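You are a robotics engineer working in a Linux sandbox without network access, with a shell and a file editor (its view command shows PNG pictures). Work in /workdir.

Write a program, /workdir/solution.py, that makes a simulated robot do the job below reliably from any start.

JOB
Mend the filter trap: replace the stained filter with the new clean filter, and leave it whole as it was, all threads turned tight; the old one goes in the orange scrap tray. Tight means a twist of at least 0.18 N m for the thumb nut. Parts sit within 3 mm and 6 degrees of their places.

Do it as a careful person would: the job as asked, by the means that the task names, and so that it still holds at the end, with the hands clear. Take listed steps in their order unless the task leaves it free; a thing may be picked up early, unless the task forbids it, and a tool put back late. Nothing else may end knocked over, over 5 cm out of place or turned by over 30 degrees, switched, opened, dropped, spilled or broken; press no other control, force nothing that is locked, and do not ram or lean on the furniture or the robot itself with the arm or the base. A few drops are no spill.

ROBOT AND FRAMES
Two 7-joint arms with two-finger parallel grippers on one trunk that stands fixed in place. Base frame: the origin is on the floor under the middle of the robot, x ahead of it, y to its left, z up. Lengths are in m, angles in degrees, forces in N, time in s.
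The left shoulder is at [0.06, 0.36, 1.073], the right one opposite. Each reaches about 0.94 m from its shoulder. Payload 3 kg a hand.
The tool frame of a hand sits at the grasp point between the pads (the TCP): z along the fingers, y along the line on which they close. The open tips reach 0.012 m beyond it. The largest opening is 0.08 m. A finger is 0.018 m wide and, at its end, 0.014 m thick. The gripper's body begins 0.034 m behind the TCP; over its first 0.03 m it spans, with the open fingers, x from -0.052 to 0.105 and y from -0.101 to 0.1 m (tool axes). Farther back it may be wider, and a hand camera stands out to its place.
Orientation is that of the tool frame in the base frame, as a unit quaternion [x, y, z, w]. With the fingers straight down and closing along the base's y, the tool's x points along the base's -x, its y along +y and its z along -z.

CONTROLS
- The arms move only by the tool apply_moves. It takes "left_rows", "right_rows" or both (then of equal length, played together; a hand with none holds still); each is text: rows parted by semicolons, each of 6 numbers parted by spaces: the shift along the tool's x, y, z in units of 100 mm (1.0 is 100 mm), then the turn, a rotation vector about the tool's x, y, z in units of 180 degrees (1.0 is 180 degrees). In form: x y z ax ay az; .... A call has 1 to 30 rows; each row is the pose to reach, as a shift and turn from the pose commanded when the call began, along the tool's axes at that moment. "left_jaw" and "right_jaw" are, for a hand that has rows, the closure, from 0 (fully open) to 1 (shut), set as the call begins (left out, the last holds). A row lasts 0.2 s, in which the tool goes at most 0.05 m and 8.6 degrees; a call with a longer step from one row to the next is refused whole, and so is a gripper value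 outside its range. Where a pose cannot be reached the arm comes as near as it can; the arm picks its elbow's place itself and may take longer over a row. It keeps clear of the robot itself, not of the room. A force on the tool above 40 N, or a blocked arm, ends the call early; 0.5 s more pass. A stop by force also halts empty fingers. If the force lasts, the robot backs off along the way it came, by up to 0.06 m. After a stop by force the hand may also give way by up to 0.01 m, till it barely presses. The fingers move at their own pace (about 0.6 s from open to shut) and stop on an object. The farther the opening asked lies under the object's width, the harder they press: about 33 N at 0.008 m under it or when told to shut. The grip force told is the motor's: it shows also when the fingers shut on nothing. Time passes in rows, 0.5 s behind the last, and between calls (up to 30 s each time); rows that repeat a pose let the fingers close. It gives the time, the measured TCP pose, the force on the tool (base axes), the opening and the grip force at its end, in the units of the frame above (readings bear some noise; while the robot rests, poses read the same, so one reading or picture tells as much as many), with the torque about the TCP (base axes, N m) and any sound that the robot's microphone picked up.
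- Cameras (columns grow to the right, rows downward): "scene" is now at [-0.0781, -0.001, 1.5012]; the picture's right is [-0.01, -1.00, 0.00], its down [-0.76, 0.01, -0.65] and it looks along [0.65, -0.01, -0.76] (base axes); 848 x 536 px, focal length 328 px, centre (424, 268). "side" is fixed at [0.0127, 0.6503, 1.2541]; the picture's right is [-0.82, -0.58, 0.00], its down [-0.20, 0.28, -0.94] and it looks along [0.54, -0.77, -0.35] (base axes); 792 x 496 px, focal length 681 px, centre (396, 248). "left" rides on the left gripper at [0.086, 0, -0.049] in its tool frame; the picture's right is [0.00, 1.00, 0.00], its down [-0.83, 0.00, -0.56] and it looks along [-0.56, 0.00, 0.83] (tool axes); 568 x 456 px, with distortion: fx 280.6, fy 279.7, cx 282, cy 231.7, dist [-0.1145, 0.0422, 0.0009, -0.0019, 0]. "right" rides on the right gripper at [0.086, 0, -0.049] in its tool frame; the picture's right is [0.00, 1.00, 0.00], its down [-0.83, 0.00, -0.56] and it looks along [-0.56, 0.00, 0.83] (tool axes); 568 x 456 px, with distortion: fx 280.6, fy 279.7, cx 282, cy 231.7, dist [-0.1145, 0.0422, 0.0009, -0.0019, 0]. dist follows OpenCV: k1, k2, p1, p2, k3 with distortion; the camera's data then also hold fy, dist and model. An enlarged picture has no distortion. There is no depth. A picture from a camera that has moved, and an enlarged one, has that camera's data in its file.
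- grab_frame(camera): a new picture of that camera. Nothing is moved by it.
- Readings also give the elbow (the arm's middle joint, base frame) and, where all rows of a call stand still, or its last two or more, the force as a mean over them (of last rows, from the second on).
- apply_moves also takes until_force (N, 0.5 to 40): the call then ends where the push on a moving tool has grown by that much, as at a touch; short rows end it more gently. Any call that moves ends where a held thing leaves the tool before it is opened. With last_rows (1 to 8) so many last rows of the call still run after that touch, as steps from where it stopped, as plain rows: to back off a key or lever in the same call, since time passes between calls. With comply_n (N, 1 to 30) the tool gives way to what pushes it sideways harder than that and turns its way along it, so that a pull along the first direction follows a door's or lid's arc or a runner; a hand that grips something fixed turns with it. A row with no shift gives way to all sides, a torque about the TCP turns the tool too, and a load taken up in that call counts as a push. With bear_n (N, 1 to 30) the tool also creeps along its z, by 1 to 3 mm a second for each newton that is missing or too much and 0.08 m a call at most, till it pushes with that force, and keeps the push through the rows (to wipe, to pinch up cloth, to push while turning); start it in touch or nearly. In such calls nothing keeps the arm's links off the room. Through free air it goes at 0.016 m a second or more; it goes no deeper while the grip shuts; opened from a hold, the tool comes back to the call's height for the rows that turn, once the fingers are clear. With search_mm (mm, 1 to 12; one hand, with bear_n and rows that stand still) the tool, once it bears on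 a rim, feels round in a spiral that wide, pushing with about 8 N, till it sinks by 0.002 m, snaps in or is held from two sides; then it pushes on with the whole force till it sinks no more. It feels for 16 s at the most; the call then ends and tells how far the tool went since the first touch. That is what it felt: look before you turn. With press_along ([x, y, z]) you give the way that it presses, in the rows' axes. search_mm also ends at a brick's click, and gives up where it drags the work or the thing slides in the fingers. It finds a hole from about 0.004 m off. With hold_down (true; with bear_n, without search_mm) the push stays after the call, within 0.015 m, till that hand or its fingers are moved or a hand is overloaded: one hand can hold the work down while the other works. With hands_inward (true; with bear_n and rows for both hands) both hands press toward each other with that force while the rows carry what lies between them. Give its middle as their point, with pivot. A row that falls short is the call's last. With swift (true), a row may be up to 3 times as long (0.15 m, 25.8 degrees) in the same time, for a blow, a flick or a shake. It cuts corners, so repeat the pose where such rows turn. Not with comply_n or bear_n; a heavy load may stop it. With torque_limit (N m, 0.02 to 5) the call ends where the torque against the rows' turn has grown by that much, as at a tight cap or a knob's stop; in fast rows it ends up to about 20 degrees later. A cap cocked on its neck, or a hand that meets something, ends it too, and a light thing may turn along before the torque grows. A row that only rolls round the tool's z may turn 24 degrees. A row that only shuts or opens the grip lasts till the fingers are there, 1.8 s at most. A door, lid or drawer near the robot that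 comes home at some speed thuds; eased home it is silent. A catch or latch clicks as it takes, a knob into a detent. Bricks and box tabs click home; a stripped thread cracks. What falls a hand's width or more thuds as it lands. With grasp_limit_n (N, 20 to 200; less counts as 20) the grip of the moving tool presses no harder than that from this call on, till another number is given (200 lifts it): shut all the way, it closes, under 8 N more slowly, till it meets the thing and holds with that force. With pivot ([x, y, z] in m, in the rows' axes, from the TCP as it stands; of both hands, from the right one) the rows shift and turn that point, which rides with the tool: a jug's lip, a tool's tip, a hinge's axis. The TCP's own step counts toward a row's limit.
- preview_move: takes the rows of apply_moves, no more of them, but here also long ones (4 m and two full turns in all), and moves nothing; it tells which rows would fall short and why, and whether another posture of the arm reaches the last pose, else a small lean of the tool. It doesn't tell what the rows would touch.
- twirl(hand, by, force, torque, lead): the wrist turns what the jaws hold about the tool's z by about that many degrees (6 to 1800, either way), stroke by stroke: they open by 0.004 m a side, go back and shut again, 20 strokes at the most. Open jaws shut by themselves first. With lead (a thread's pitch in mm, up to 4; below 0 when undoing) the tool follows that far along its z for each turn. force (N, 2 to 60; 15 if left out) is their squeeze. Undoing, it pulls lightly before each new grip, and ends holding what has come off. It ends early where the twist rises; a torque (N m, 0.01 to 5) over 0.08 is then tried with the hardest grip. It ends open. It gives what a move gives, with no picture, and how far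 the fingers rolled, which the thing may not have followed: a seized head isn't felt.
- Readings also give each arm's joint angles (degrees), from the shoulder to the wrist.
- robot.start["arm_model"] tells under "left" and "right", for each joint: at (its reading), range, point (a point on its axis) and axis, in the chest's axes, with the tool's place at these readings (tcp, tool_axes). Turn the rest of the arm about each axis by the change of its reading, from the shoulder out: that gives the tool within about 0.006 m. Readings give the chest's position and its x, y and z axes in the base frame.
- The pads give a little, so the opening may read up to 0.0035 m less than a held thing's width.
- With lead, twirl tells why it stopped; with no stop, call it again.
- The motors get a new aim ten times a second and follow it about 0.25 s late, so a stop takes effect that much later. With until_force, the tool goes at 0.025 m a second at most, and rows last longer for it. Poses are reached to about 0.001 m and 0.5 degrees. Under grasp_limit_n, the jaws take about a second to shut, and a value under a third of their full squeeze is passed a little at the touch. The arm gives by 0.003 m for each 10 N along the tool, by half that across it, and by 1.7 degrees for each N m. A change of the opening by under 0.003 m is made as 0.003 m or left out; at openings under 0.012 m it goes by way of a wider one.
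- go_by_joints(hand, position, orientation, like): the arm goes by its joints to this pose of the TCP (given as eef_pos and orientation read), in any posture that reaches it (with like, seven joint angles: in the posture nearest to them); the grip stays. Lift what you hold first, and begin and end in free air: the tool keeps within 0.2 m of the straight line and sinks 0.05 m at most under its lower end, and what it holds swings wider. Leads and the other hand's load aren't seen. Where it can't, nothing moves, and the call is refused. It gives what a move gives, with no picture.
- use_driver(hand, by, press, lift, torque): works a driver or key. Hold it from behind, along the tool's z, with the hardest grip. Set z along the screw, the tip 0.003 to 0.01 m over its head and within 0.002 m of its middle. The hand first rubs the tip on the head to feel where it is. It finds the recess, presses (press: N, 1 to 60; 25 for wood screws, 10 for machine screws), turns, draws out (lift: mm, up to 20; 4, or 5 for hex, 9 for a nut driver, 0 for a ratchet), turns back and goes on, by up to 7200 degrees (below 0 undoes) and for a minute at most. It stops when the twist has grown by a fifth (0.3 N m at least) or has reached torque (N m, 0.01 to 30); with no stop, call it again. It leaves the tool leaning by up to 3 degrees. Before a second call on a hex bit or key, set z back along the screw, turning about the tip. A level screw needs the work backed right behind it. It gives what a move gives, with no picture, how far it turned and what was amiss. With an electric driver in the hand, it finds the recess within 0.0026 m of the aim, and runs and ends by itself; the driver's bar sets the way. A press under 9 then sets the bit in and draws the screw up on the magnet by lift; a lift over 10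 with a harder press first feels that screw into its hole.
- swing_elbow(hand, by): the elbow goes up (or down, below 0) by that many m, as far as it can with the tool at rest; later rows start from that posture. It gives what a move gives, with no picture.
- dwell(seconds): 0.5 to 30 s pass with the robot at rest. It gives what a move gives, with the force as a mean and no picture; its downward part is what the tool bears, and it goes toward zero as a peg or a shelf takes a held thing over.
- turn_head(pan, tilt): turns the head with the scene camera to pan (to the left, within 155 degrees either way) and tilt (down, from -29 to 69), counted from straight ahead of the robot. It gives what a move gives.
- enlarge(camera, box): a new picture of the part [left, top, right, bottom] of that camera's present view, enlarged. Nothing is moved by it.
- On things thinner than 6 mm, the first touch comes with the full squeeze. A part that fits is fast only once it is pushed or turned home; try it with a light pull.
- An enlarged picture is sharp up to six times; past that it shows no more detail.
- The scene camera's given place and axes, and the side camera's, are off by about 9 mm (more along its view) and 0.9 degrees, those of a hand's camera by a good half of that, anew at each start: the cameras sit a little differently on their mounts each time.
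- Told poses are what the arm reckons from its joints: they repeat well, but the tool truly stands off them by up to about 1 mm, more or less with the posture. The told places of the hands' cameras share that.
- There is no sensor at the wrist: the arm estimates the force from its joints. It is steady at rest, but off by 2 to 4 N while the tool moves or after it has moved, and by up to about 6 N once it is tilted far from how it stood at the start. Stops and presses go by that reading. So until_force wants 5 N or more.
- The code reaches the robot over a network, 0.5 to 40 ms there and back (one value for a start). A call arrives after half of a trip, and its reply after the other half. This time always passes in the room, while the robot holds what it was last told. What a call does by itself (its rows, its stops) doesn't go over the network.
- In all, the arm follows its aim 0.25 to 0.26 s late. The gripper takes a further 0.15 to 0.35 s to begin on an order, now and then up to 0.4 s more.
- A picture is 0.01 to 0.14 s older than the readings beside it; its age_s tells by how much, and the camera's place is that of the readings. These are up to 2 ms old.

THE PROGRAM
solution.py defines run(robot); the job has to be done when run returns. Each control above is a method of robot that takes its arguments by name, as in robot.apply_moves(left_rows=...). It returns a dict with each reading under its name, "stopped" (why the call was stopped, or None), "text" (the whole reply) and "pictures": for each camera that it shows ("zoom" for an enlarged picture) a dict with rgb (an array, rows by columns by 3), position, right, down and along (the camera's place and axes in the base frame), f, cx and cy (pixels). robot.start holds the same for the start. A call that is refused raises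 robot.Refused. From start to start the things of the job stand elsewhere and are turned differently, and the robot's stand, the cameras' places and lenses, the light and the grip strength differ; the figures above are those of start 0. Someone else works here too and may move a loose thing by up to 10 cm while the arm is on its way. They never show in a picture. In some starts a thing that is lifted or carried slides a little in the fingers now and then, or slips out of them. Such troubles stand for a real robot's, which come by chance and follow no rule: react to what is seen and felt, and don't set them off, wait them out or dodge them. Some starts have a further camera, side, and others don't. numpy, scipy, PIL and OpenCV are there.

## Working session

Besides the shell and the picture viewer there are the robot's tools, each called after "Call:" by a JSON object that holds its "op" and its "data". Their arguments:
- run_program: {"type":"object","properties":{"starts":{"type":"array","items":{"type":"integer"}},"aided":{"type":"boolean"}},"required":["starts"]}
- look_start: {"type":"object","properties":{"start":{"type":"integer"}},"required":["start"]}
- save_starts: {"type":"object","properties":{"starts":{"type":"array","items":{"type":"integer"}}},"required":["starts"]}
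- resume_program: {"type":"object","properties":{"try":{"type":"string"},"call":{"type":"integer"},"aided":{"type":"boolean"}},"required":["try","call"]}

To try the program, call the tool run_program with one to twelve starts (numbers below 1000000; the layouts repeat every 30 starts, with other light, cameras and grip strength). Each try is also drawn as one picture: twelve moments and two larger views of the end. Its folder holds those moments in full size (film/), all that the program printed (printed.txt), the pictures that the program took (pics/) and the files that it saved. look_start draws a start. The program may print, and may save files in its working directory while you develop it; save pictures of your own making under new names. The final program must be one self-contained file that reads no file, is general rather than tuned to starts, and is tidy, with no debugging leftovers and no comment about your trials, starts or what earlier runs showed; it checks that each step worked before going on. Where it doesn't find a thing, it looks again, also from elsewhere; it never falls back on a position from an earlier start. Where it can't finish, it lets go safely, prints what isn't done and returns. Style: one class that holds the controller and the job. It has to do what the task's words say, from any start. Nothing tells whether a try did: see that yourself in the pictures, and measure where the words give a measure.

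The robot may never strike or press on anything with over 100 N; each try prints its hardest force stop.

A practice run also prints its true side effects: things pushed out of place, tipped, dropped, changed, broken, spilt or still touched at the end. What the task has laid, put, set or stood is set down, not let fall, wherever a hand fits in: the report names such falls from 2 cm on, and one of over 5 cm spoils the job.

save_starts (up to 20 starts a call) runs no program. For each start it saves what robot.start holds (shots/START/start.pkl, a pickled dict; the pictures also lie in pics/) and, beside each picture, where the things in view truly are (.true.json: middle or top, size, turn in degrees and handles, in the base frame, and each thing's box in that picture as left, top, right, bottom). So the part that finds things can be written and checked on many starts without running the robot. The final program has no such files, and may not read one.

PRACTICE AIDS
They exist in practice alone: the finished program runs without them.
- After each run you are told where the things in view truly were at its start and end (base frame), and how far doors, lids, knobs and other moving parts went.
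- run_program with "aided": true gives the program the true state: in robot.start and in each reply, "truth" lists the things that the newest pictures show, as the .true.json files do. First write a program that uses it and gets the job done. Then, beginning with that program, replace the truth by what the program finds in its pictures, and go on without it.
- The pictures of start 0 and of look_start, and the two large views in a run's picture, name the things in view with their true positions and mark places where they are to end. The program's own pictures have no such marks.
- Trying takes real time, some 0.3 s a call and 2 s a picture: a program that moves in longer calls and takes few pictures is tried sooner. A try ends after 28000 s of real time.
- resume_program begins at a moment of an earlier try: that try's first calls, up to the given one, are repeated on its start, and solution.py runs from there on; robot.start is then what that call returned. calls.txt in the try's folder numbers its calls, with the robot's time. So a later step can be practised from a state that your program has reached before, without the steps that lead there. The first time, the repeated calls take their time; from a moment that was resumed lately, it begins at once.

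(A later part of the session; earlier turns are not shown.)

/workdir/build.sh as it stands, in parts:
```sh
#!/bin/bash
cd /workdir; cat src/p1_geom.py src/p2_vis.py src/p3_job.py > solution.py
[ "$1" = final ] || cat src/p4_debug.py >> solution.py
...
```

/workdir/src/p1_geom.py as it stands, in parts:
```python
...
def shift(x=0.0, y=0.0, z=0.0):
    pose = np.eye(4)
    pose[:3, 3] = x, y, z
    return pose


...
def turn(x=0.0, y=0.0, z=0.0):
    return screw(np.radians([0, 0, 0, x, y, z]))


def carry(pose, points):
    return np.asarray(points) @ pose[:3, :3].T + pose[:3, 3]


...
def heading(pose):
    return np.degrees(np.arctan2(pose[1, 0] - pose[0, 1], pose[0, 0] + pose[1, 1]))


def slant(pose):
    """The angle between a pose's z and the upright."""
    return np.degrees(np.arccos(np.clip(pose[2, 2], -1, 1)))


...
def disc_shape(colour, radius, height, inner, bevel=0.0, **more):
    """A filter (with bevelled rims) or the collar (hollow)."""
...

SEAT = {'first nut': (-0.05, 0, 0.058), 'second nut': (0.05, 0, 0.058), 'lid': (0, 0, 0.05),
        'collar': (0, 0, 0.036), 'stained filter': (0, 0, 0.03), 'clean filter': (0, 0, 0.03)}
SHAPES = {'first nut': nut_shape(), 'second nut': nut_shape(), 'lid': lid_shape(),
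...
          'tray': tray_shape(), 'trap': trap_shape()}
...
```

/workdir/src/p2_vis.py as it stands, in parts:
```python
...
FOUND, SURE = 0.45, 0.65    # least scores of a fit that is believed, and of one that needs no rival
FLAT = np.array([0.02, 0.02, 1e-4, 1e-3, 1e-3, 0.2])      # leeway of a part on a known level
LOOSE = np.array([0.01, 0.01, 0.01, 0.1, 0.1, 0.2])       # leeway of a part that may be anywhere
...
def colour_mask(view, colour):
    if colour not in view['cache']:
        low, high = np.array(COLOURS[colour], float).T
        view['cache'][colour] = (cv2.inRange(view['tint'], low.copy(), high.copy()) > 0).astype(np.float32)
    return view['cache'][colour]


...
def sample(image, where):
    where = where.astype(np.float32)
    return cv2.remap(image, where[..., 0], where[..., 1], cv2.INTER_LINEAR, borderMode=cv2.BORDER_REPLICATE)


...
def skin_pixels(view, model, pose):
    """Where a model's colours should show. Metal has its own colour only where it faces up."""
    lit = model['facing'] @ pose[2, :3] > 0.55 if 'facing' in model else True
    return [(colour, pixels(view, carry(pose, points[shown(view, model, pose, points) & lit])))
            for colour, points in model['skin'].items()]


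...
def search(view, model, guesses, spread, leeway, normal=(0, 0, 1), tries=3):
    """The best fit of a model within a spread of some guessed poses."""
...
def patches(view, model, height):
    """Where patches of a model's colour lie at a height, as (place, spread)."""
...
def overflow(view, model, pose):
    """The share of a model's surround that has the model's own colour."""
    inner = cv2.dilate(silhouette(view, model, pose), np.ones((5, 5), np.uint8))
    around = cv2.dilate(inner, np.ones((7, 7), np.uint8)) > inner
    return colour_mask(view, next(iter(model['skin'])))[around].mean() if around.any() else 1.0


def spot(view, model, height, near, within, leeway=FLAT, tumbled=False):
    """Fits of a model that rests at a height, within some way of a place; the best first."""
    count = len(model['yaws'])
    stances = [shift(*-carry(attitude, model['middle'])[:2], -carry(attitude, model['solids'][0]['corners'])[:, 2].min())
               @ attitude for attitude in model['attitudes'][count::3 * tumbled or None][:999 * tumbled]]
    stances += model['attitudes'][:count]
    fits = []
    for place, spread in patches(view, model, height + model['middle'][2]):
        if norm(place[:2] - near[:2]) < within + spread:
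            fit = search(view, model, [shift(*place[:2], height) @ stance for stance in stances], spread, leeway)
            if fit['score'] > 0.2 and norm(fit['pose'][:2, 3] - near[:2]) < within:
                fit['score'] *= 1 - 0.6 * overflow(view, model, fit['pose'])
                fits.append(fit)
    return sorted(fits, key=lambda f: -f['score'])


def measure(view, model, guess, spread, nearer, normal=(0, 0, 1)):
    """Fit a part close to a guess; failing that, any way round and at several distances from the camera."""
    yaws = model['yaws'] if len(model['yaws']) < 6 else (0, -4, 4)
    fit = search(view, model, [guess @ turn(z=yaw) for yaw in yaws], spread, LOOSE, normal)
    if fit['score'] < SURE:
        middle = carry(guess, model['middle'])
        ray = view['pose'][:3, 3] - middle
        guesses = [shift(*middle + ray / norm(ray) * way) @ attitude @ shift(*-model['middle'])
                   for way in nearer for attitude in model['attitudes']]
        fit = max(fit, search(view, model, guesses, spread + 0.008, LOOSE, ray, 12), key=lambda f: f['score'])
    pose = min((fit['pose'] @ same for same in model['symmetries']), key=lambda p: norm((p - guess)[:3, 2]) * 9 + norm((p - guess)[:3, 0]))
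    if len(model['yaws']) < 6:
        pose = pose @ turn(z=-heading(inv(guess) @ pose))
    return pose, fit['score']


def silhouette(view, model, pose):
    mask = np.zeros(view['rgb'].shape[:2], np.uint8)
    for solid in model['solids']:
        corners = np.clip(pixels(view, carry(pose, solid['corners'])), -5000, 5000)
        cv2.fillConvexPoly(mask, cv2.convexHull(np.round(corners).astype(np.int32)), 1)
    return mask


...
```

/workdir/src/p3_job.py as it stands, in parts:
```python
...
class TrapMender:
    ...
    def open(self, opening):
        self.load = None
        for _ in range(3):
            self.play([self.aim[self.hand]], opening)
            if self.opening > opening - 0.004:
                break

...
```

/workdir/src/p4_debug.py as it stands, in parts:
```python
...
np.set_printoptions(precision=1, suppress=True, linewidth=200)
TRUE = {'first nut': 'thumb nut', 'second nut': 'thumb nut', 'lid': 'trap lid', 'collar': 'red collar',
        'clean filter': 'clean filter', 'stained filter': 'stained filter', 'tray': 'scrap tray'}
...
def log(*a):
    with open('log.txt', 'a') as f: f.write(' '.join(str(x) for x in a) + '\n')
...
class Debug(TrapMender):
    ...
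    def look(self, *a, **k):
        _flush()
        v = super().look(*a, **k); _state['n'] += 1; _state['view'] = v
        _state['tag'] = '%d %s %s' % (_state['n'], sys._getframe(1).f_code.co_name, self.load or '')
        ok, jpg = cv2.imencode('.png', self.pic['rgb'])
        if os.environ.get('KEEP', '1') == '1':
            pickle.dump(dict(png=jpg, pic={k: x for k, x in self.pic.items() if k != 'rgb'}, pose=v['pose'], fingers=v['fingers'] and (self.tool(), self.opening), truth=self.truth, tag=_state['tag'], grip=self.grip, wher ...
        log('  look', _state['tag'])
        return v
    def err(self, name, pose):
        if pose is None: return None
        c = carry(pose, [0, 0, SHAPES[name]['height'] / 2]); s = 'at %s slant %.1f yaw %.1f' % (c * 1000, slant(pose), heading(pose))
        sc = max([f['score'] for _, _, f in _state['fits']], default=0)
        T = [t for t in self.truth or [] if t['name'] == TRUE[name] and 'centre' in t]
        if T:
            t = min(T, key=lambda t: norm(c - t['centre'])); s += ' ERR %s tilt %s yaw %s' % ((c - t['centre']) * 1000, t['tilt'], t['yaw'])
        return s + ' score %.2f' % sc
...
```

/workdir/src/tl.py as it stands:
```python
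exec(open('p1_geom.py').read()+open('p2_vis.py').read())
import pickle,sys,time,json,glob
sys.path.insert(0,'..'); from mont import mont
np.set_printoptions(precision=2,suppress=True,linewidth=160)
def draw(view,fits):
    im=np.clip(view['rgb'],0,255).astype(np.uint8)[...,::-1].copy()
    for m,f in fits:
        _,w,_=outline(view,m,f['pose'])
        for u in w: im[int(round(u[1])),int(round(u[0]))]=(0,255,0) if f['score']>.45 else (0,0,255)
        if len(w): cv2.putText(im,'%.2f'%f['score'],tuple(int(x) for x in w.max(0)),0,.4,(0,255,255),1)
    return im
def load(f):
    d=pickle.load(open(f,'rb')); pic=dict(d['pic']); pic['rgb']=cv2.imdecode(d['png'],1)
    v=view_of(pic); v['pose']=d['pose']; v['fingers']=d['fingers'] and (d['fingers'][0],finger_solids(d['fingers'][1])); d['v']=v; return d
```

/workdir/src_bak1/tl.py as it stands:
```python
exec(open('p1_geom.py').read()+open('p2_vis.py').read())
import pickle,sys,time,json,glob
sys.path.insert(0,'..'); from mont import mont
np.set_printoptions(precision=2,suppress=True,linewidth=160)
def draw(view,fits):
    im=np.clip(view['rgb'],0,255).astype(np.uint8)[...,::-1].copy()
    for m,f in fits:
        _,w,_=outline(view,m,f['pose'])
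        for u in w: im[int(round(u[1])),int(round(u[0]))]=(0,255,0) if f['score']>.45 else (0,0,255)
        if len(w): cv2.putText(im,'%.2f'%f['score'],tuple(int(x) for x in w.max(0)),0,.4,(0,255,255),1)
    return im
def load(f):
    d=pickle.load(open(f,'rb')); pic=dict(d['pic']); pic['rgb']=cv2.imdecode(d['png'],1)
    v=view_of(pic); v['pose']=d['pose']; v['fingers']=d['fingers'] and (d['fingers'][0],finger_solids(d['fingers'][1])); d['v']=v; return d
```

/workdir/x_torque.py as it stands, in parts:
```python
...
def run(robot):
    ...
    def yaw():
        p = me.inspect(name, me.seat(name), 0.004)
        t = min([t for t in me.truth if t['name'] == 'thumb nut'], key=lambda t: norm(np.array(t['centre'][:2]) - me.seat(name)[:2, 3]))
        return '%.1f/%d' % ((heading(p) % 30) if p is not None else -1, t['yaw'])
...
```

View /workdir/v/a.png

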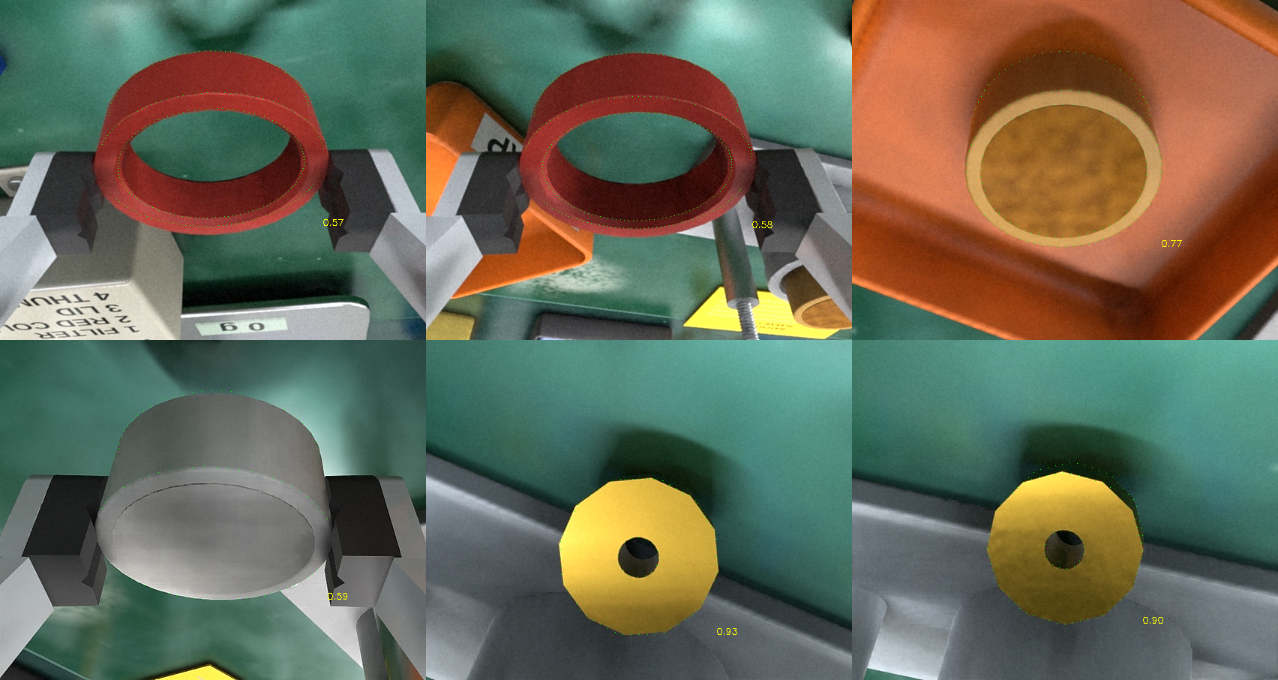

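```bash
cd /workdir && python - <<'E'
p='src/p2_vis.py'; s=open(p).read()
a=s.index("def spot("); b=s.index("def silhouette")
s=s[:a]+'''def spot(view, model, height, near, within, leeway=FLAT, tumbled=False):
    """Fits of a model that rests at a height, within some way of a place; the best first."""
    count = len(model['yaws'])
    stances = model['attitudes'][:count]
    for attitude in model['attitudes'][count::3] if tumbled else []:
        x, y, _ = carry(attitude, model['middle'])
        stances.append(shift(-x, -y, -carry(attitude, model['corners'])[:, 2].min()) @ attitude)
    fits = []
    for place, spread in patches(view, model, height + model['middle'][2]):
        if norm(place[:2] - near[:2]) < within + spread:
            fit = search(view, model, [shift(*place[:2], height) @ stance for stance in stances], spread, leeway)
            if fit['score'] > 0.2 and norm(fit['pose'][:2, 3] - near[:2]) < within:
                fit['score'] *= 1 - 0.6 * overflow(view, model, fit['pose'])
                fits.append(fit)
    return sorted(fits, key=lambda f: -f['score'])


def measure(view, model, guess, spread, nearest=0.08, normal=(0, 0, 1)):
    """Fit a part close to a guess; failing that, any way round and up to some share nearer the camera."""
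    round_part = len(model['yaws']) < 6
    yaws = model['yaws'] if round_part else (0, -4, 4)
    fit = search(view, model, [guess @ turn(z=yaw) for yaw in yaws], spread, LOOSE, normal)
    if fit['score'] < SURE:
        middle = carry(guess, model['middle'])
        ray = view['pose'][:3, 3] - middle
        guesses = [shift(*middle + share * ray) @ attitude @ shift(*-model['middle'])
                   for share in np.arange(-0.08, nearest + 0.01, 0.04) for attitude in model['attitudes']]
        fit = max(fit, search(view, model, guesses, spread + 0.008, LOOSE, ray, 12), key=lambda f: f['score'])
    axis = 2 if round_part else 0
    pose = max((fit['pose'] @ same for same in model['symmetries']), key=lambda p: p[:3, axis] @ guess[:3, axis])
    return dict(fit, pose=pose @ turn(z=-heading(inv(guess) @ pose)) if round_part else pose)


'''+s[b:]
open(p,'w').write(s)
E
cd src && cat > t9.py <<'E'
exec(open('tl.py').read())
import re
TRUE={'collar':'red collar','clean filter':'clean filter','stained filter':'stained filter','lid':'trap lid','first nut':'thumb nut'}
cases=[('33',36,'collar'),('33',40,'collar'),('32',21,'first nut'),('32',23,'first nut')]
for s,n,name in cases:
    d=load(f'../runs/014_start{s}/view{n:03d}.pkl'); v=d['v']; m=SHAPES[name]; t0=time.time()
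    if 'grip' in d['tag']: g=v['fingers'][0]@d['grip']; f=measure(v,m,g,0.004,0.08,v['fingers'][0][:3,3]-v['pose'][:3,3])
    else: g=d['where'][name]; f=measure(v,m,g,0.012)
    p=f['pose']; c=carry(p,m['middle']); t=min([t for t in d['truth'] if t['name']==TRUE[name]],key=lambda t:norm(c-t['centre']))
    print(s,n,name,'%.2f'%f['score'],(c-t['centre'])*1000,'slant %.1f'%slant(p),t['tilt'],'%.1fs'%(time.time()-t0))
m=SHAPES['clean filter']; m2=disc_shape('white',0.022,0.018,0.0185,bevel=0.0002)
for f in sorted(glob.glob('../runs/014_start*/log.txt')):
    L=open(f).read().split('\n'); out=[]
    for i,l in enumerate(L):
        if re.match('  (GRIP|INSPECT) clean',l):
            d=load(f.replace('log.txt','view%03d.pkl'%int(L[i-1].split()[1]))); v=d['v']
            t=[t for t in d['truth'] if t['name']=='clean filter'][0]; g=shift(*t['centre'])@shift(z=-.009)
            a=search(v,m,[g],.004,LOOSE); b=search(v,m2,[g],.004,LOOSE); w=skin_pixels(v,m,a['pose'])[0][1]; T=sample(v['tint'],w[None])[0]
            out.append('%.2f/%.2f fill%.2f br%d'%(a['score'],b['score'],sample(colour_mask(v,'white'),w[None]).mean(),np.percentile(T[:,2],25)))
    if out: print(f[-15:-8],' | '.join(out))
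E
python t9.py
```

```text
33 36 collar 0.82 [ 0.87 -0.29 -0.58] slant 1.3 1 0.8s
33 40 collar 0.86 [ 0.5  -0.56 -1.12] slant 0.4 0 0.8s
32 21 first nut 0.96 [-0.38  0.17  0.31] slant 46.9 42 1.3s
32 23 first nut 0.90 [-1.34  0.    0.11] slant 42.2 42 1.3s
start31 0.79/0.63 fill0.67 br86 | 0.58/0.55 fill0.63 br102 | 0.69/0.50 fill0.77 br117 | 0.70/0.61 fill0.70 br100
start33 0.87/0.75 fill0.98 br170 | 0.84/0.65 fill0.95 br132 | 0.79/0.66 fill0.90 br128 | 0.74/0.63 fill0.78 br118
start35 0.91/0.81 fill0.86 br140 | 0.79/0.62 fill0.91 br130 | 0.83/0.63 fill0.87 br127 | 0.86/0.75 fill0.74 br114
start36 0.77/0.71 fill0.67 br105 | 0.84/0.68 fill0.84 br123 | 0.76/0.56 fill0.77 br123 | 0.70/0.63 fill0.68 br103
start38 0.87/0.81 fill0.97 br168 | 0.86/0.70 fill0.95 br141 | 0.84/0.68 fill0.91 br126 | 0.76/0.66 fill0.75 br114
start39 0.84/0.77 fill0.77 br135 | 0.84/0.54 fill0.95 br122 | 0.87/0.70 fill0.86 br124 | 0.80/0.72 fill0.75 br116
start40 0.87/0.77 fill0.85 br140 | 0.85/0.65 fill0.88 br147 | 0.84/0.62 fill0.90 br124 | 0.74/0.66 fill0.82 br118
start51 0.84/0.82 fill0.74 br116 | 0.72/0.72 fill1.00 br131 | 0.85/0.67 fill0.90 br129 | 0.73/0.64 fill0.76 br118
start53 0.86/0.77 fill0.97 br153 | 0.78/0.64 fill0.91 br132 | 0.88/0.50 fill0.77 br117 | 0.78/0.67 fill0.75 br118
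start56 0.90/0.76 fill0.74 br119 | 0.77/0.63 fill0.91 br125 | 0.60/0.53 fill0.86 br128 | 0.70/0.56 fill0.71 br106
start58 0.83/0.77 fill0.96 br179 | 0.86/0.64 fill0.95 br152 | 0.86/0.68 fill0.82 br125 | 0.75/0.65 fill0.73 br113
```

```bash
cd /workdir && ls && cat build.sh && wc -l src/*.py && cat src/p1_geom.py
```

```text
build.sh
devlib.py
exp.py
lg.sh
mk.py
mont.py
pics
runs
shots
solution.py
src
src_bak1
start0
summ.py
v
x_torque.py
#!/bin/bash
cd /workdir; cat src/p1_geom.py src/p2_vis.py src/p3_job.py > solution.py
[ "$1" = final ] || cat src/p4_debug.py >> solution.py
[ -n "$2" ] && cat $2 >> solution.py
python -c "import solution" && wc -l solution.py
  195 src/p1_geom.py
  312 src/p2_vis.py
  795 src/p3_job.py
   83 src/p4_debug.py
   24 src/t1.py
   42 src/t2.py
   28 src/t3.py
   22 src/t4.py
   13 src/t5.py
   11 src/t6.py
   28 src/t7.py
   25 src/t8.py
   20 src/t9.py
   14 src/tl.py
   78 src/vis0.py
 1690 total
"""Mend the filter trap: take it apart, swap its filter, build it up again and tighten it.

Lengths are in m, angles in degrees. A pose is a 4 x 4 matrix. A part's own frame has its
origin in the middle of its underside, z up, and x along the lid's bar.
"""
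import cv2
import numpy as np
from numpy.linalg import inv, norm
from scipy.optimize import least_squares
from scipy.spatial.transform import Rotation


# ---------------------------------------------------------------- poses

def shift(x=0.0, y=0.0, z=0.0):
    pose = np.eye(4)
    pose[:3, 3] = x, y, z
    return pose


def screw(vector):
    """The pose of a shift and a rotation vector (radians)."""
    pose = shift(*vector[:3])
    pose[:3, :3] = cv2.Rodrigues(np.array(vector[3:], float))[0]
    return pose


def unscrew(pose):
    return np.r_[pose[:3, 3], Rotation.from_matrix(pose[:3, :3]).as_rotvec()]


def turn(x=0.0, y=0.0, z=0.0):
    return screw(np.radians([0, 0, 0, x, y, z]))


def carry(pose, points):
    return np.asarray(points) @ pose[:3, :3].T + pose[:3, 3]


def raised(pose, height):
    return shift(z=height) @ pose


def heading(pose):
    return np.degrees(np.arctan2(pose[1, 0] - pose[0, 1], pose[0, 0] + pose[1, 1]))


def slant(pose):
    """The angle between a pose's z and the upright."""
    return np.degrees(np.arccos(np.clip(pose[2, 2], -1, 1)))


def apart(a, b):
    return norm(a[:2, 3] - b[:2, 3])


def wrap(angle):
    return (angle + 180) % 360 - 180


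DOWN = turn(y=180)


# ---------------------------------------------------------------- shapes of the parts

def ring(radius, corners=48, x=0.0):
    angles = np.arange(corners) * 2 * np.pi / corners
    return np.c_[x + radius * np.cos(angles), radius * np.sin(angles)]


def oblong(a, b, corner=0.0):
    signs = np.array([[1, 1], [-1, 1], [-1, -1], [1, -1]])
    if not corner:
        return signs * [a, b]
    arcs = ring(corner, 12)
    return np.array([s * [a - corner, b - corner] + arcs[(3 * i + k) % 12]
                     for i, s in enumerate(signs) for k in range(4)])


def prism(polygon, low, high):
    """A convex solid, as its faces: normals @ point <= limits."""
    sides = np.roll(polygon, -1, 0) - polygon
    out = np.c_[sides[:, 1], -sides[:, 0]] / norm(sides, axis=1)[:, None]
    return dict(normals=np.r_[np.c_[out, np.zeros(len(out))], [[0, 0, 1], [0, 0, -1]]],
                limits=np.r_[(out * polygon).sum(1), high, -low],
                corners=np.r_[level(polygon, low), level(polygon, high)])


def level(polygon, z):
    return np.c_[polygon, np.full(len(polygon), z)]


def edge(polygon, z, step=0.0015):
    """Points along a level outline, each with the outline's direction."""
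    rows = []
    for a, b in zip(polygon, np.roll(polygon, -1, 0)):
        count = max(1, round(norm(b - a) / step))
        rows += [[*(a + (b - a) * (i + 0.5) / count), z, *((b - a) / norm(b - a)), 0]
                 for i in range(count)]
    return np.array(rows)


def shape(solids, edges, skin, yaws=(0,), tilts=(), symmetries=(), **more):
    """A model: what hides, where edges show, and points (by colour) on its surface."""
    corners = np.concatenate([s['corners'] for s in solids])
    spins = (0, 90) if len(yaws) > 6 else (0,)
    attitudes = [turn(z=yaw) for yaw in yaws] + [turn(z=way) @ turn(y=tilt) @ turn(z=spin) for tilt in tilts
                                                 for way in range(0, 360, 20) for spin in spins]
    return dict(solids=solids, edges=np.concatenate(edges), skin=skin, corners=corners, yaws=yaws,
                attitudes=attitudes, symmetries=[np.eye(4), *symmetries], size=np.ptp(corners, axis=0).max(),
                middle=np.array([0, 0, corners[:, 2].max() / 2]), **more)


def nut_shape():
    head, boss, bore = ring(0.01305, 12), ring(0.007, 24), ring(0.0033, 16)
    skin = [level(np.r_[ring(0.006, 8), ring(0.0105, 12)], 0.016), level(ring(0.0125, 18), 0.0105),
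            np.r_[level(ring(0.0105, 12), 0.005), level(ring(0.005, 8), 0)]]
    facing = [level(0 * skin[0][:, :2], 1), level(ring(1, 18), 0), level(0 * skin[2][:, :2], -1)]
    return shape([prism(head, 0.005, 0.016), prism(boss, 0, 0.005)],
                 [edge(head, 0.016), edge(head, 0.005), edge(bore, 0.016), edge(bore, 0), edge(boss, 0)],
                 dict(brass=np.concatenate(skin)), (0, 10, 20), (20, 42, 65, 90, 115, 140, 160, 180),
                 facing=np.concatenate(facing), width=0.025, grip=0.015, waist=0.0105, squeeze=200, entry=0.007,
                 discs=[(0, 0, 0.013, 0.016)], room=[(0, 0, 0.033)])


def lid_shape(z=0.0, holes=True):
    bar, disc, nozzle = oblong(0.064, 0.013), ring(0.029, 96), ring(0.011, 32)
    arms = np.r_[edge(bar, z + 0.0003), edge(bar, z + 0.0079)]
    edges = [arms[norm(arms[:, :2], axis=1) > 0.030], edge(disc, z), edge(disc, z + 0.008),
             edge(nozzle, z + 0.0084), edge(nozzle, z + 0.0297), edge(ring(0.006, 24), z + 0.03)]
    if holes:
        edges += [edge(ring(0.0035, 24, x), z + 0.008) for x in (-0.05, 0.05)]
    face = np.r_[ring(0.021, 16), oblong(0.034, 0.008), oblong(0.044, 0.009), oblong(0.06, 0.009)]
    return shape([prism(bar, z, z + 0.008), prism(disc[::2], z, z + 0.008), prism(nozzle, z + 0.008, z + 0.03)],
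                 edges, dict(blue=level(face, z + 0.008)), range(0, 180, 6), (15, 35, 60), [turn(z=180)],
                 width=0.022, grip=0.023, waist=0.021, squeeze=200, entry=0.015,
                 discs=[(0, 0, 0.029, 0.008), (0, 0, 0.011, 0.03), (-0.048, 0, 0.021, 0.008),
                        (0.048, 0, 0.021, 0.008)],
                 room=[(0, 0, 0.031), (-0.048, 0, 0.022), (0.048, 0, 0.022)])


def disc_shape(colour, radius, height, inner, bevel=0.0, **more):
    """A filter (with bevelled rims) or the collar (hollow)."""
    rim, ends = ring(radius - bevel, 72), (bevel, height - bevel)
    face = np.r_[ring(0.8 * radius, 12), ring(0.4 * radius, 4)] if bevel else ring((radius + inner) / 2, 16)
    edges = [edge(rim, z) for z in ends] + [edge(ring(inner, 60), z) for z in (0, height) if inner]
    skin = np.r_[level(face, 0), level(face, height), level(ring(radius, 16), height / 2)]
    return shape([prism(rim[::2], *ends)], edges, {colour: skin}, (0,), (20, 45, 70, 90),
                 [shift(z=height) @ turn(x=180)], width=2 * radius, waist=height / 2, squeeze=20,
                 discs=[(0, 0, radius, height)], room=[(0, 0, radius + 0.021)], **more)


def tray_shape():
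    outer, inner = oblong(0.055, 0.05, 0.008), oblong(0.052, 0.047, 0.005)
    wall = edge(inner, 0, 0.008)[:, :2]
    return shape([prism(outer, 0, 0.028)],
                 [edge(outer, 0.028, 0.003), edge(inner, 0.028, 0.003), edge(outer, 0.003, 0.003)],
                 dict(orange=level(np.r_[oblong(0.044, 0.04), ring(0.04, 16), ring(0.02, 4)], 0.028)),
                 range(0, 180, 6), floor=0.004, discs=[(x, y, 0.003, 0.028) for x, y in wall])


def trap_shape():
    """The whole trap, with its origin on the bench."""
    plate, cup = oblong(0.07, 0.04), ring(0.029, 96)
    lid, posts = lid_shape(SEAT['lid'][2], holes=False), (-0.05, 0.05)
    heads = [ring(0.0129, 36, x) for x in posts]
    return shape([prism(cup[::2], 0.006, 0.05)] + lid['solids'] + [prism(head, 0.063, 0.074) for head in heads]
                 + [prism(ring(0.007, 16, x), 0.058, 0.063) for x in posts],
                 [edge(plate, 0.0057, 0.003), edge(cup, 0.0362), lid['edges']]
                 + [edge(head, z) for head in heads for z in (0.063, 0.074)]
                 + [edge(ring(0.0033, 16, x), 0.074) for x in posts],
                 dict(blue=lid['skin']['blue'], red=level(ring(0.029, 24), 0.043),
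                      brass=level(np.concatenate([ring(0.009, 10, x) for x in posts]), 0.074)),
                 range(0, 180, 6),
                 discs=[(0, 0, 0.029, 0.036)] + [(x, 0, 0.007, 0.05) for x in posts]
                 + [(x, 0, 0.003, 0.065) for x in posts]
                 + [(x, y, 0.02, 0.008) for x in np.linspace(-0.053, 0.053, 7) for y in (-0.022, 0.022)])


SEAT = {'first nut': (-0.05, 0, 0.058), 'second nut': (0.05, 0, 0.058), 'lid': (0, 0, 0.05),
        'collar': (0, 0, 0.036), 'stained filter': (0, 0, 0.03), 'clean filter': (0, 0, 0.03)}
SHAPES = {'first nut': nut_shape(), 'second nut': nut_shape(), 'lid': lid_shape(),
          'collar': disc_shape('red', 0.029, 0.014, 0.024, grip=0.014, entry=0.012),
          'stained filter': disc_shape('tan', 0.022, 0.018, 0.0185, bevel=0.0002, grip=0.02, entry=0.006),
          'clean filter': disc_shape('white', 0.022, 0.018, 0, bevel=0.0002, grip=0.02, entry=0.006),
          'tray': tray_shape(), 'trap': trap_shape()}


def finger_solids(opening):
    """The fingers, in the tool's frame, as far as they hide things from the hand's camera."""
    return [prism(oblong(x, 0.009) + [0, side * (opening / 2 + out)], low, high)
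            for side in (-1, 1)
            for x, out, low, high in ((0.011, 0.0075, -0.012, 0.013), (0.015, 0.015, -0.04, -0.006))]
```

```bash
cd /workdir && cat src/p2_vis.py
```

```text
# ---------------------------------------------------------------- pictures

COLOURS = {  # ranges of log(red / green), log(blue / green) and brightness (picture's mean: 100)
    'blue': ((-1.0, 0.1), (0.22, 1.3), (15, 400)),
    'red': ((0.6, 2.0), (-0.45, 0.4), (12, 400)),
    'orange': ((0.5, 1.3), (-2.5, -0.5), (25, 400)),
    'tan': ((0.14, 0.55), (-1.6, -0.35), (20, 400)),
    'brass': ((-0.1, 0.42), (-2.2, -0.25), (25, 900)),
    'white': ((-0.17, 0.17), (-0.17, 0.17), (115, 900)),
    'green': ((-1.6, -0.14), (-0.42, 0.14), (10, 400))}
FOUND, SURE = 0.45, 0.65    # least scores of a fit that is believed, and of one that needs no rival
FLAT = np.array([0.02, 0.02, 1e-4, 1e-3, 1e-3, 0.2])      # leeway of a part on a known level
LOOSE = np.array([0.01, 0.01, 0.01, 0.1, 0.1, 0.2])       # leeway of a part that may be anywhere


def make_view(rgb, pose, focal, centre, fingers=None):
    smooth = cv2.GaussianBlur(rgb, (0, 0), 0.8)
    logs = np.log(smooth + 2)
    tint = np.dstack([logs[..., 0] - logs[..., 1], logs[..., 2] - logs[..., 1], smooth.mean(2)])
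    return dict(rgb=rgb, smooth=smooth, tint=tint, pose=pose, focal=focal, centre=centre,
                fingers=fingers, cache={})


def camera_pose(picture):
    pose = shift(*picture['position'])
    axes = np.c_[picture['right'], picture['down'], picture['along']]
    pose[:3, :3] = Rotation.from_matrix(axes).as_matrix()
    return pose


def view_of(picture, correction=np.eye(4), fingers=None):
    rgb = picture['rgb'].astype(np.float32)
    return make_view(rgb * (100 / max(float(rgb.mean()), 1)), camera_pose(picture) @ correction,
                     picture['f'], np.array([picture['cx'], picture['cy']]), fingers)


def shrunk(view, factor):
    if factor > 1 and factor not in view['cache']:
        high, wide = (n // factor for n in view['rgb'].shape[:2])
        rgb = cv2.resize(view['rgb'][:high * factor, :wide * factor], (wide, high),
                         interpolation=cv2.INTER_AREA)
        view['cache'][factor] = make_view(rgb, view['pose'], view['focal'] / factor,
                                          (view['centre'] + 0.5) / factor - 0.5, view['fingers'])
    return view['cache'].get(factor, view)


def colour_mask(view, colour):
    if colour not in view['cache']:
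        low, high = np.array(COLOURS[colour], float).T
        view['cache'][colour] = (cv2.inRange(view['tint'], low.copy(), high.copy()) > 0).astype(np.float32)
    return view['cache'][colour]


def edge_maps(view):
    """How clearly an edge runs across each of eight directions, at each pixel."""
    if 'edges' not in view['cache']:
        dx, dy = (cv2.Sobel(view['smooth'], cv2.CV_32F, *d, scale=1 / 8) for d in ((1, 0), (0, 1)))
        slopes = [norm(dx * np.float32(np.cos(a)) + dy * np.float32(np.sin(a)), axis=2)
                  for a in np.arange(8) * np.pi / 8]
        clear = [np.maximum(slopes[k] - slopes[(k + 4) % 8], 0) for k in range(8)]
        view['cache']['edges'] = [cv2.GaussianBlur(c / (c + 8), (0, 0), 0.7) for c in clear]
    return view['cache']['edges']


def pixels(view, points):
    seen = (np.asarray(points) - view['pose'][:3, 3]) @ view['pose'][:3, :3]
    return view['centre'] + view['focal'] * seen[..., :2] / np.maximum(seen[..., 2:], 1e-3)


def pierce(view, pixel, point, normal=(0, 0, 1)):
    """Where a pixel's ray meets the plane through a point."""
    eye, ray = view['pose'][:3, 3], view['pose'][:3, :3] @ np.r_[(pixel - view['centre']) / view['focal'], 1]
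    return eye + ray * np.dot(point - eye, normal) / np.dot(ray, normal)


def sample(image, where):
    where = where.astype(np.float32)
    return cv2.remap(image, where[..., 0], where[..., 1], cv2.INTER_LINEAR, borderMode=cv2.BORDER_REPLICATE)


def hidden(view, points, pose, solids):
    """Which points (base frame) lie behind solids that stand at a pose."""
    points, eye = carry(inv(pose), points), carry(inv(pose), view['pose'][:3, 3])
    behind = np.zeros(len(points), bool)
    for solid in solids:
        rate = (eye - points) @ solid['normals'].T
        rate[np.abs(rate) < 1e-12] = 1e-12
        cross = (solid['limits'] - 0.0002 - points @ solid['normals'].T) / rate
        leave, enter = np.where(rate > 0, cross, 1).min(1), np.where(rate < 0, cross, 0).max(1)
        behind |= np.minimum(leave, 1) > np.maximum(enter, 0)
    return behind


def shown(view, model, pose, points):
    """Which points of a model are in plain sight."""
    points = carry(pose, points)
    where = pixels(view, points)
    sight = (where > 3).all(1) & (where < np.array(view['rgb'].shape[1::-1]) - 4).all(1)
    sight &= ~hidden(view, points, pose, model['solids'])
    return sight & ~hidden(view, points, *view['fingers']) if view['fingers'] else sight


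def outline(view, model, pose):
    """A model's visible edge points, their pixels and the edges' normals there."""
    edges = model['edges'][shown(view, model, pose, model['edges'][:, :3])]
    where = pixels(view, carry(pose, edges[:, :3]))
    along = pixels(view, carry(pose, edges[:, :3] + 1e-4 * edges[:, 3:])) - where
    return edges[:, :3], where, np.c_[along[:, 1], -along[:, 0]] / (norm(along, axis=1)[:, None] + 1e-9)


def skin_pixels(view, model, pose):
    """Where a model's colours should show. Metal has its own colour only where it faces up."""
    lit = model['facing'] @ pose[2, :3] > 0.55 if 'facing' in model else True
    return [(colour, pixels(view, carry(pose, points[shown(view, model, pose, points) & lit])))
            for colour, points in model['skin'].items()]


def nearest_edges(view, where, normals, reach):
    """The offset and strength of the likeliest edge along each normal."""
    steps = np.arange(-reach - 1, reach + 1.01, 0.5)
    profile = sample(view['smooth'], where[:, None] + normals[:, None] * steps[None, :, None])
    slope = norm(profile[:, 2:] - profile[:, :-2], axis=2)
    left, middle, right, steps = slope[:, :-2], slope[:, 1:-1], slope[:, 2:], steps[2:-2]
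    score = ((middle >= left) & (middle > right)) * np.sqrt(np.minimum(middle, 30))
    score = score * np.exp(-0.5 * (steps / (0.8 * reach)) ** 2)
    best = np.arange(len(where)), score.argmax(1)
    bend = np.minimum(left[best] - 2 * middle[best] + right[best], -1e-6)
    found = score[best] > 0
    return found * (steps[best[1]] + 0.25 * (left[best] - right[best]) / bend), found * middle[best]


def refine(view, model, pose, leeway, reaches, prior=None):
    """Fit a model's edges to a picture. The leeway is about the prior, in the part's axes."""
    prior = pose if prior is None else prior
    stiffness = np.diag(1 / leeway ** 2)
    for reach in reaches:
        points, where, normals = outline(view, model, pose)
        if len(points) < 20:
            return dict(pose=pose, score=0.0)
        offset, strength = nearest_edges(view, where, normals, reach)
        rates = np.stack([((pixels(view, carry(pose @ screw(1e-5 * e), points)) - where) * normals).sum(1)
                          for e in np.eye(6)], 1) / 1e-5
        step, away = np.zeros(6), unscrew(inv(prior) @ pose)
        for _ in range(4):
            weight = np.clip((strength - 2) / 8, 0, 1) / (1 + (4 * (offset - rates @ step) / reach) ** 2)
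            certainty = rates.T @ (rates * weight[:, None])
            step = np.linalg.solve(certainty + stiffness, rates.T @ (weight * offset) - stiffness @ away)
        pose = pose @ screw(step)
    along = normals[:, ::-1] * [1, -1]
    beside = sample(view['smooth'], (where + normals * offset[:, None]) + np.array([along, -along]))
    straight = norm(beside[0] - beside[1], axis=1) < 0.7 * strength
    matched = (np.abs(offset - rates @ step) < 0.6 * reach) & (strength > 3) & straight
    coloured = [sample(colour_mask(view, c), w[None])[0] for c, w in skin_pixels(view, model, pose) if len(w)]
    fill = np.mean(np.concatenate(coloured)) if coloured else 0.0
    whole = min(1.0, len(points) / (0.3 * len(model['edges'])))
    return dict(pose=pose, certainty=certainty, score=matched.mean() * min(1.0, fill / 0.75) * whole)


def shifted_mean(layers, spread):
    """The mean of (image, pixel) samples under every shift up to the spread."""
    total = np.zeros((2 * spread + 1,) * 2, np.float32)
    for image, (u, v) in layers:
        u, v = int(round(u)) - spread, int(round(v)) - spread
        patch = image[max(v, 0):v + 2 * spread + 1, max(u, 0):u + 2 * spread + 1]
        total[max(-v, 0):max(-v, 0) + patch.shape[0], max(-u, 0):max(-u, 0) + patch.shape[1]] += patch
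    return total / max(len(layers), 1)


def slide(view, model, pose, spread, normal):
    """Shift a pose within a plane to where edges and colour match best."""
    _, where, normals = outline(view, model, pose)
    every = max(1, len(where) // 120)
    bins = np.round(np.arctan2(normals[:, 1], normals[:, 0]) * 8 / np.pi).astype(int) % 8
    maps = edge_maps(view)
    edges = shifted_mean([(maps[k], w) for k, w in zip(bins[::every], where[::every])], spread)
    colour = shifted_mean([(colour_mask(view, c), w) for c, ws in skin_pixels(view, model, pose) for w in ws], spread)
    match = edges * np.minimum(colour, 0.85)
    v, u = np.unravel_index(match.argmax(), match.shape)
    middle = carry(pose, model['middle'])
    moved = pierce(view, pixels(view, middle) + [u - spread, v - spread], middle, normal)
    return match[v, u], shift(*(moved - middle)) @ pose


def search(view, model, guesses, spread, leeway, normal=(0, 0, 1), tries=3):
    """The best fit of a model within a spread of some guessed poses."""
    scale = view['focal'] / max(norm(guesses[0][:3, 3] - view['pose'][:3, 3]), 0.02)
    factor = int(np.clip(round(scale * model['size'] / 80), 1, 5))
    coarse = shrunk(view, factor)
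    reach = int(np.clip(spread * scale / factor, 2, 90))
    starts = sorted((slide(coarse, model, guess, reach, normal) for guess in guesses), key=lambda s: -s[0])
    fits = []
    for match, start in starts[:tries]:
        if match > 0.03:
            rough = refine(coarse, model, start, leeway, (4, 3, 2))['pose']
            fits.append(refine(view, model, rough, leeway, (2 + factor, 3, 2, 2), start))
    return max(fits, key=lambda f: f['score'], default=dict(pose=guesses[0], score=0.0))


def patches(view, model, height):
    """Where patches of a model's colour lie at a height, as (place, spread)."""
    mask = colour_mask(view, next(iter(model['skin']))).astype(np.uint8)
    mask = cv2.morphologyEx(mask, cv2.MORPH_OPEN, np.ones((3, 3), np.uint8))
    found = []
    for left, top, wide, high, area in cv2.connectedComponentsWithStats(mask)[2][1:]:
        place = pierce(view, np.array([left + wide / 2, top + high / 2]), np.array([0, 0, height]))
        depth = (place - view['pose'][:3, 3]) @ view['pose'][:3, 2]
        pitch = depth / view['focal']
        if depth > 0 and 0.04 < area * (pitch / model['size']) ** 2 < 12:
            found.append((place, max(wide, high) * pitch / 2 + 0.005))
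    return found


def overflow(view, model, pose):
    """The share of a model's surround that has the model's own colour."""
    inner = cv2.dilate(silhouette(view, model, pose), np.ones((5, 5), np.uint8))
    around = cv2.dilate(inner, np.ones((7, 7), np.uint8)) > inner
    return colour_mask(view, next(iter(model['skin'])))[around].mean() if around.any() else 1.0


def spot(view, model, height, near, within, leeway=FLAT, tumbled=False):
    """Fits of a model that rests at a height, within some way of a place; the best first."""
    count = len(model['yaws'])
    stances = model['attitudes'][:count]
    for attitude in model['attitudes'][count::3] if tumbled else []:
        x, y, _ = carry(attitude, model['middle'])
        stances.append(shift(-x, -y, -carry(attitude, model['corners'])[:, 2].min()) @ attitude)
    fits = []
    for place, spread in patches(view, model, height + model['middle'][2]):
        if norm(place[:2] - near[:2]) < within + spread:
            fit = search(view, model, [shift(*place[:2], height) @ stance for stance in stances], spread, leeway)
            if fit['score'] > 0.2 and norm(fit['pose'][:2, 3] - near[:2]) < within:
                fit['score'] *= 1 - 0.6 * overflow(view, model, fit['pose'])
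                fits.append(fit)
    return sorted(fits, key=lambda f: -f['score'])


def measure(view, model, guess, spread, nearest=0.08, normal=(0, 0, 1)):
    """Fit a part close to a guess; failing that, any way round and up to some share nearer the camera."""
    round_part = len(model['yaws']) < 6
    yaws = model['yaws'] if round_part else (0, -4, 4)
    fit = search(view, model, [guess @ turn(z=yaw) for yaw in yaws], spread, LOOSE, normal)
    if fit['score'] < SURE:
        middle = carry(guess, model['middle'])
        ray = view['pose'][:3, 3] - middle
        guesses = [shift(*middle + share * ray) @ attitude @ shift(*-model['middle'])
                   for share in np.arange(-0.08, nearest + 0.01, 0.04) for attitude in model['attitudes']]
        fit = max(fit, search(view, model, guesses, spread + 0.008, LOOSE, ray, 12), key=lambda f: f['score'])
    axis = 2 if round_part else 0
    pose = max((fit['pose'] @ same for same in model['symmetries']), key=lambda p: p[:3, axis] @ guess[:3, axis])
    return dict(fit, pose=pose @ turn(z=-heading(inv(guess) @ pose)) if round_part else pose)


def silhouette(view, model, pose):
    mask = np.zeros(view['rgb'].shape[:2], np.uint8)
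    for solid in model['solids']:
        corners = np.clip(pixels(view, carry(pose, solid['corners'])), -5000, 5000)
        cv2.fillConvexPoly(mask, cv2.convexHull(np.round(corners).astype(np.int32)), 1)
    return mask


def calibrate(sightings):
    """A hand camera's mounting error and the trap's pose, from (told camera pose, trap in the camera, certainty)."""
    slack = np.diag(np.square([0.0002] * 3 + [0.001] * 3))
    scales = [inv(np.linalg.cholesky(4 * inv(c) + slack)) for _, _, c in sightings]
    first = sightings[0][0] @ sightings[0][1]
    start = shift(*first[:3, 3]) @ turn(z=heading(first))

    def misfit(x):
        correction, trap = screw(x[:6]), start @ screw(x[6:])
        views = [scale @ unscrew(inv(told @ correction @ seen) @ trap)
                 for (told, seen, _), scale in zip(sightings, scales)]
        return np.r_[np.concatenate(views), x[:3] / 0.006, x[3:6] / 0.012, x[9:11] / 0.002]

    x = least_squares(misfit, np.zeros(12), x_scale=1e-3, loss='soft_l1', f_scale=2).x
    return screw(x[:6]), start @ screw(x[6:])


CELL = 0.0025
GRID = np.stack(np.meshgrid(np.arange(0.15, 1.15, CELL), np.arange(-0.75, 0.75, CELL), indexing='ij'), -1)


def lookup(chart, places):
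    cells = np.round((places[..., :2] - GRID[0, 0]) / CELL).astype(int)
    return chart[cells[..., 0].clip(0, len(chart) - 1), cells[..., 1].clip(0, chart.shape[1] - 1)]


def disc_kernel(radius):
    return cv2.getStructuringElement(cv2.MORPH_ELLIPSE, (2 * round(radius / CELL) + 1,) * 2)


def chart_bench(view, trap, known):
    """Two charts: how far each place is from the end of the bare bench, and from strange things."""
    where = pixels(view, np.dstack([GRID, np.full(GRID.shape[:2], trap[2, 3])]))
    inside = (where > 0).all(2) & (where < np.array(view['rgb'].shape[1::-1]) - 1).all(2)
    logs = np.log(cv2.GaussianBlur(sample(view['smooth'], where), (0, 0), 1.0) + 10)
    slope = np.hypot(*(norm(cv2.Sobel(logs, cv2.CV_32F, *d, scale=1 / 8), axis=2) for d in ((1, 0), (0, 1))))
    distance = norm(GRID - trap[:2, 3], axis=2)
    green = cv2.blur(sample(colour_mask(view, 'green'), where), (3, 3)) > 0.5
    hue = cv2.blur(logs[..., 2] - logs[..., 1], (5, 5))
    alike = green & (hue > np.median(hue[green & (distance < 0.18)]) - 0.12)
    marks = (~inside | ~alike | (slope > 0.1)).astype(np.uint8)
    _, labels, stats, _ = cv2.connectedComponentsWithStats(marks)
    plain = ((marks == 0) | (stats[labels, cv2.CC_STAT_AREA] < 25)).astype(np.uint8)
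    labels = cv2.connectedComponents(cv2.erode(plain, disc_kernel(0.008)))[1]
    bench = np.isin(labels, np.setdiff1d(labels[distance < 0.14], [0])).astype(np.uint8)
    bench = cv2.dilate(bench, disc_kernel(0.008))
    familiar = sum(sample(silhouette(view, model, pose), where) for model, pose in known)
    familiar = (cv2.dilate(familiar, disc_kernel(0.015)) > 0) | (distance < 0.085)
    strange = cv2.morphologyEx((inside & ~green & ~familiar).astype(np.uint8), cv2.MORPH_OPEN, disc_kernel(0.005))
    return [cv2.distanceTransform(m, cv2.DIST_L2, 5) * CELL for m in (bench, 1 - strange)]
```

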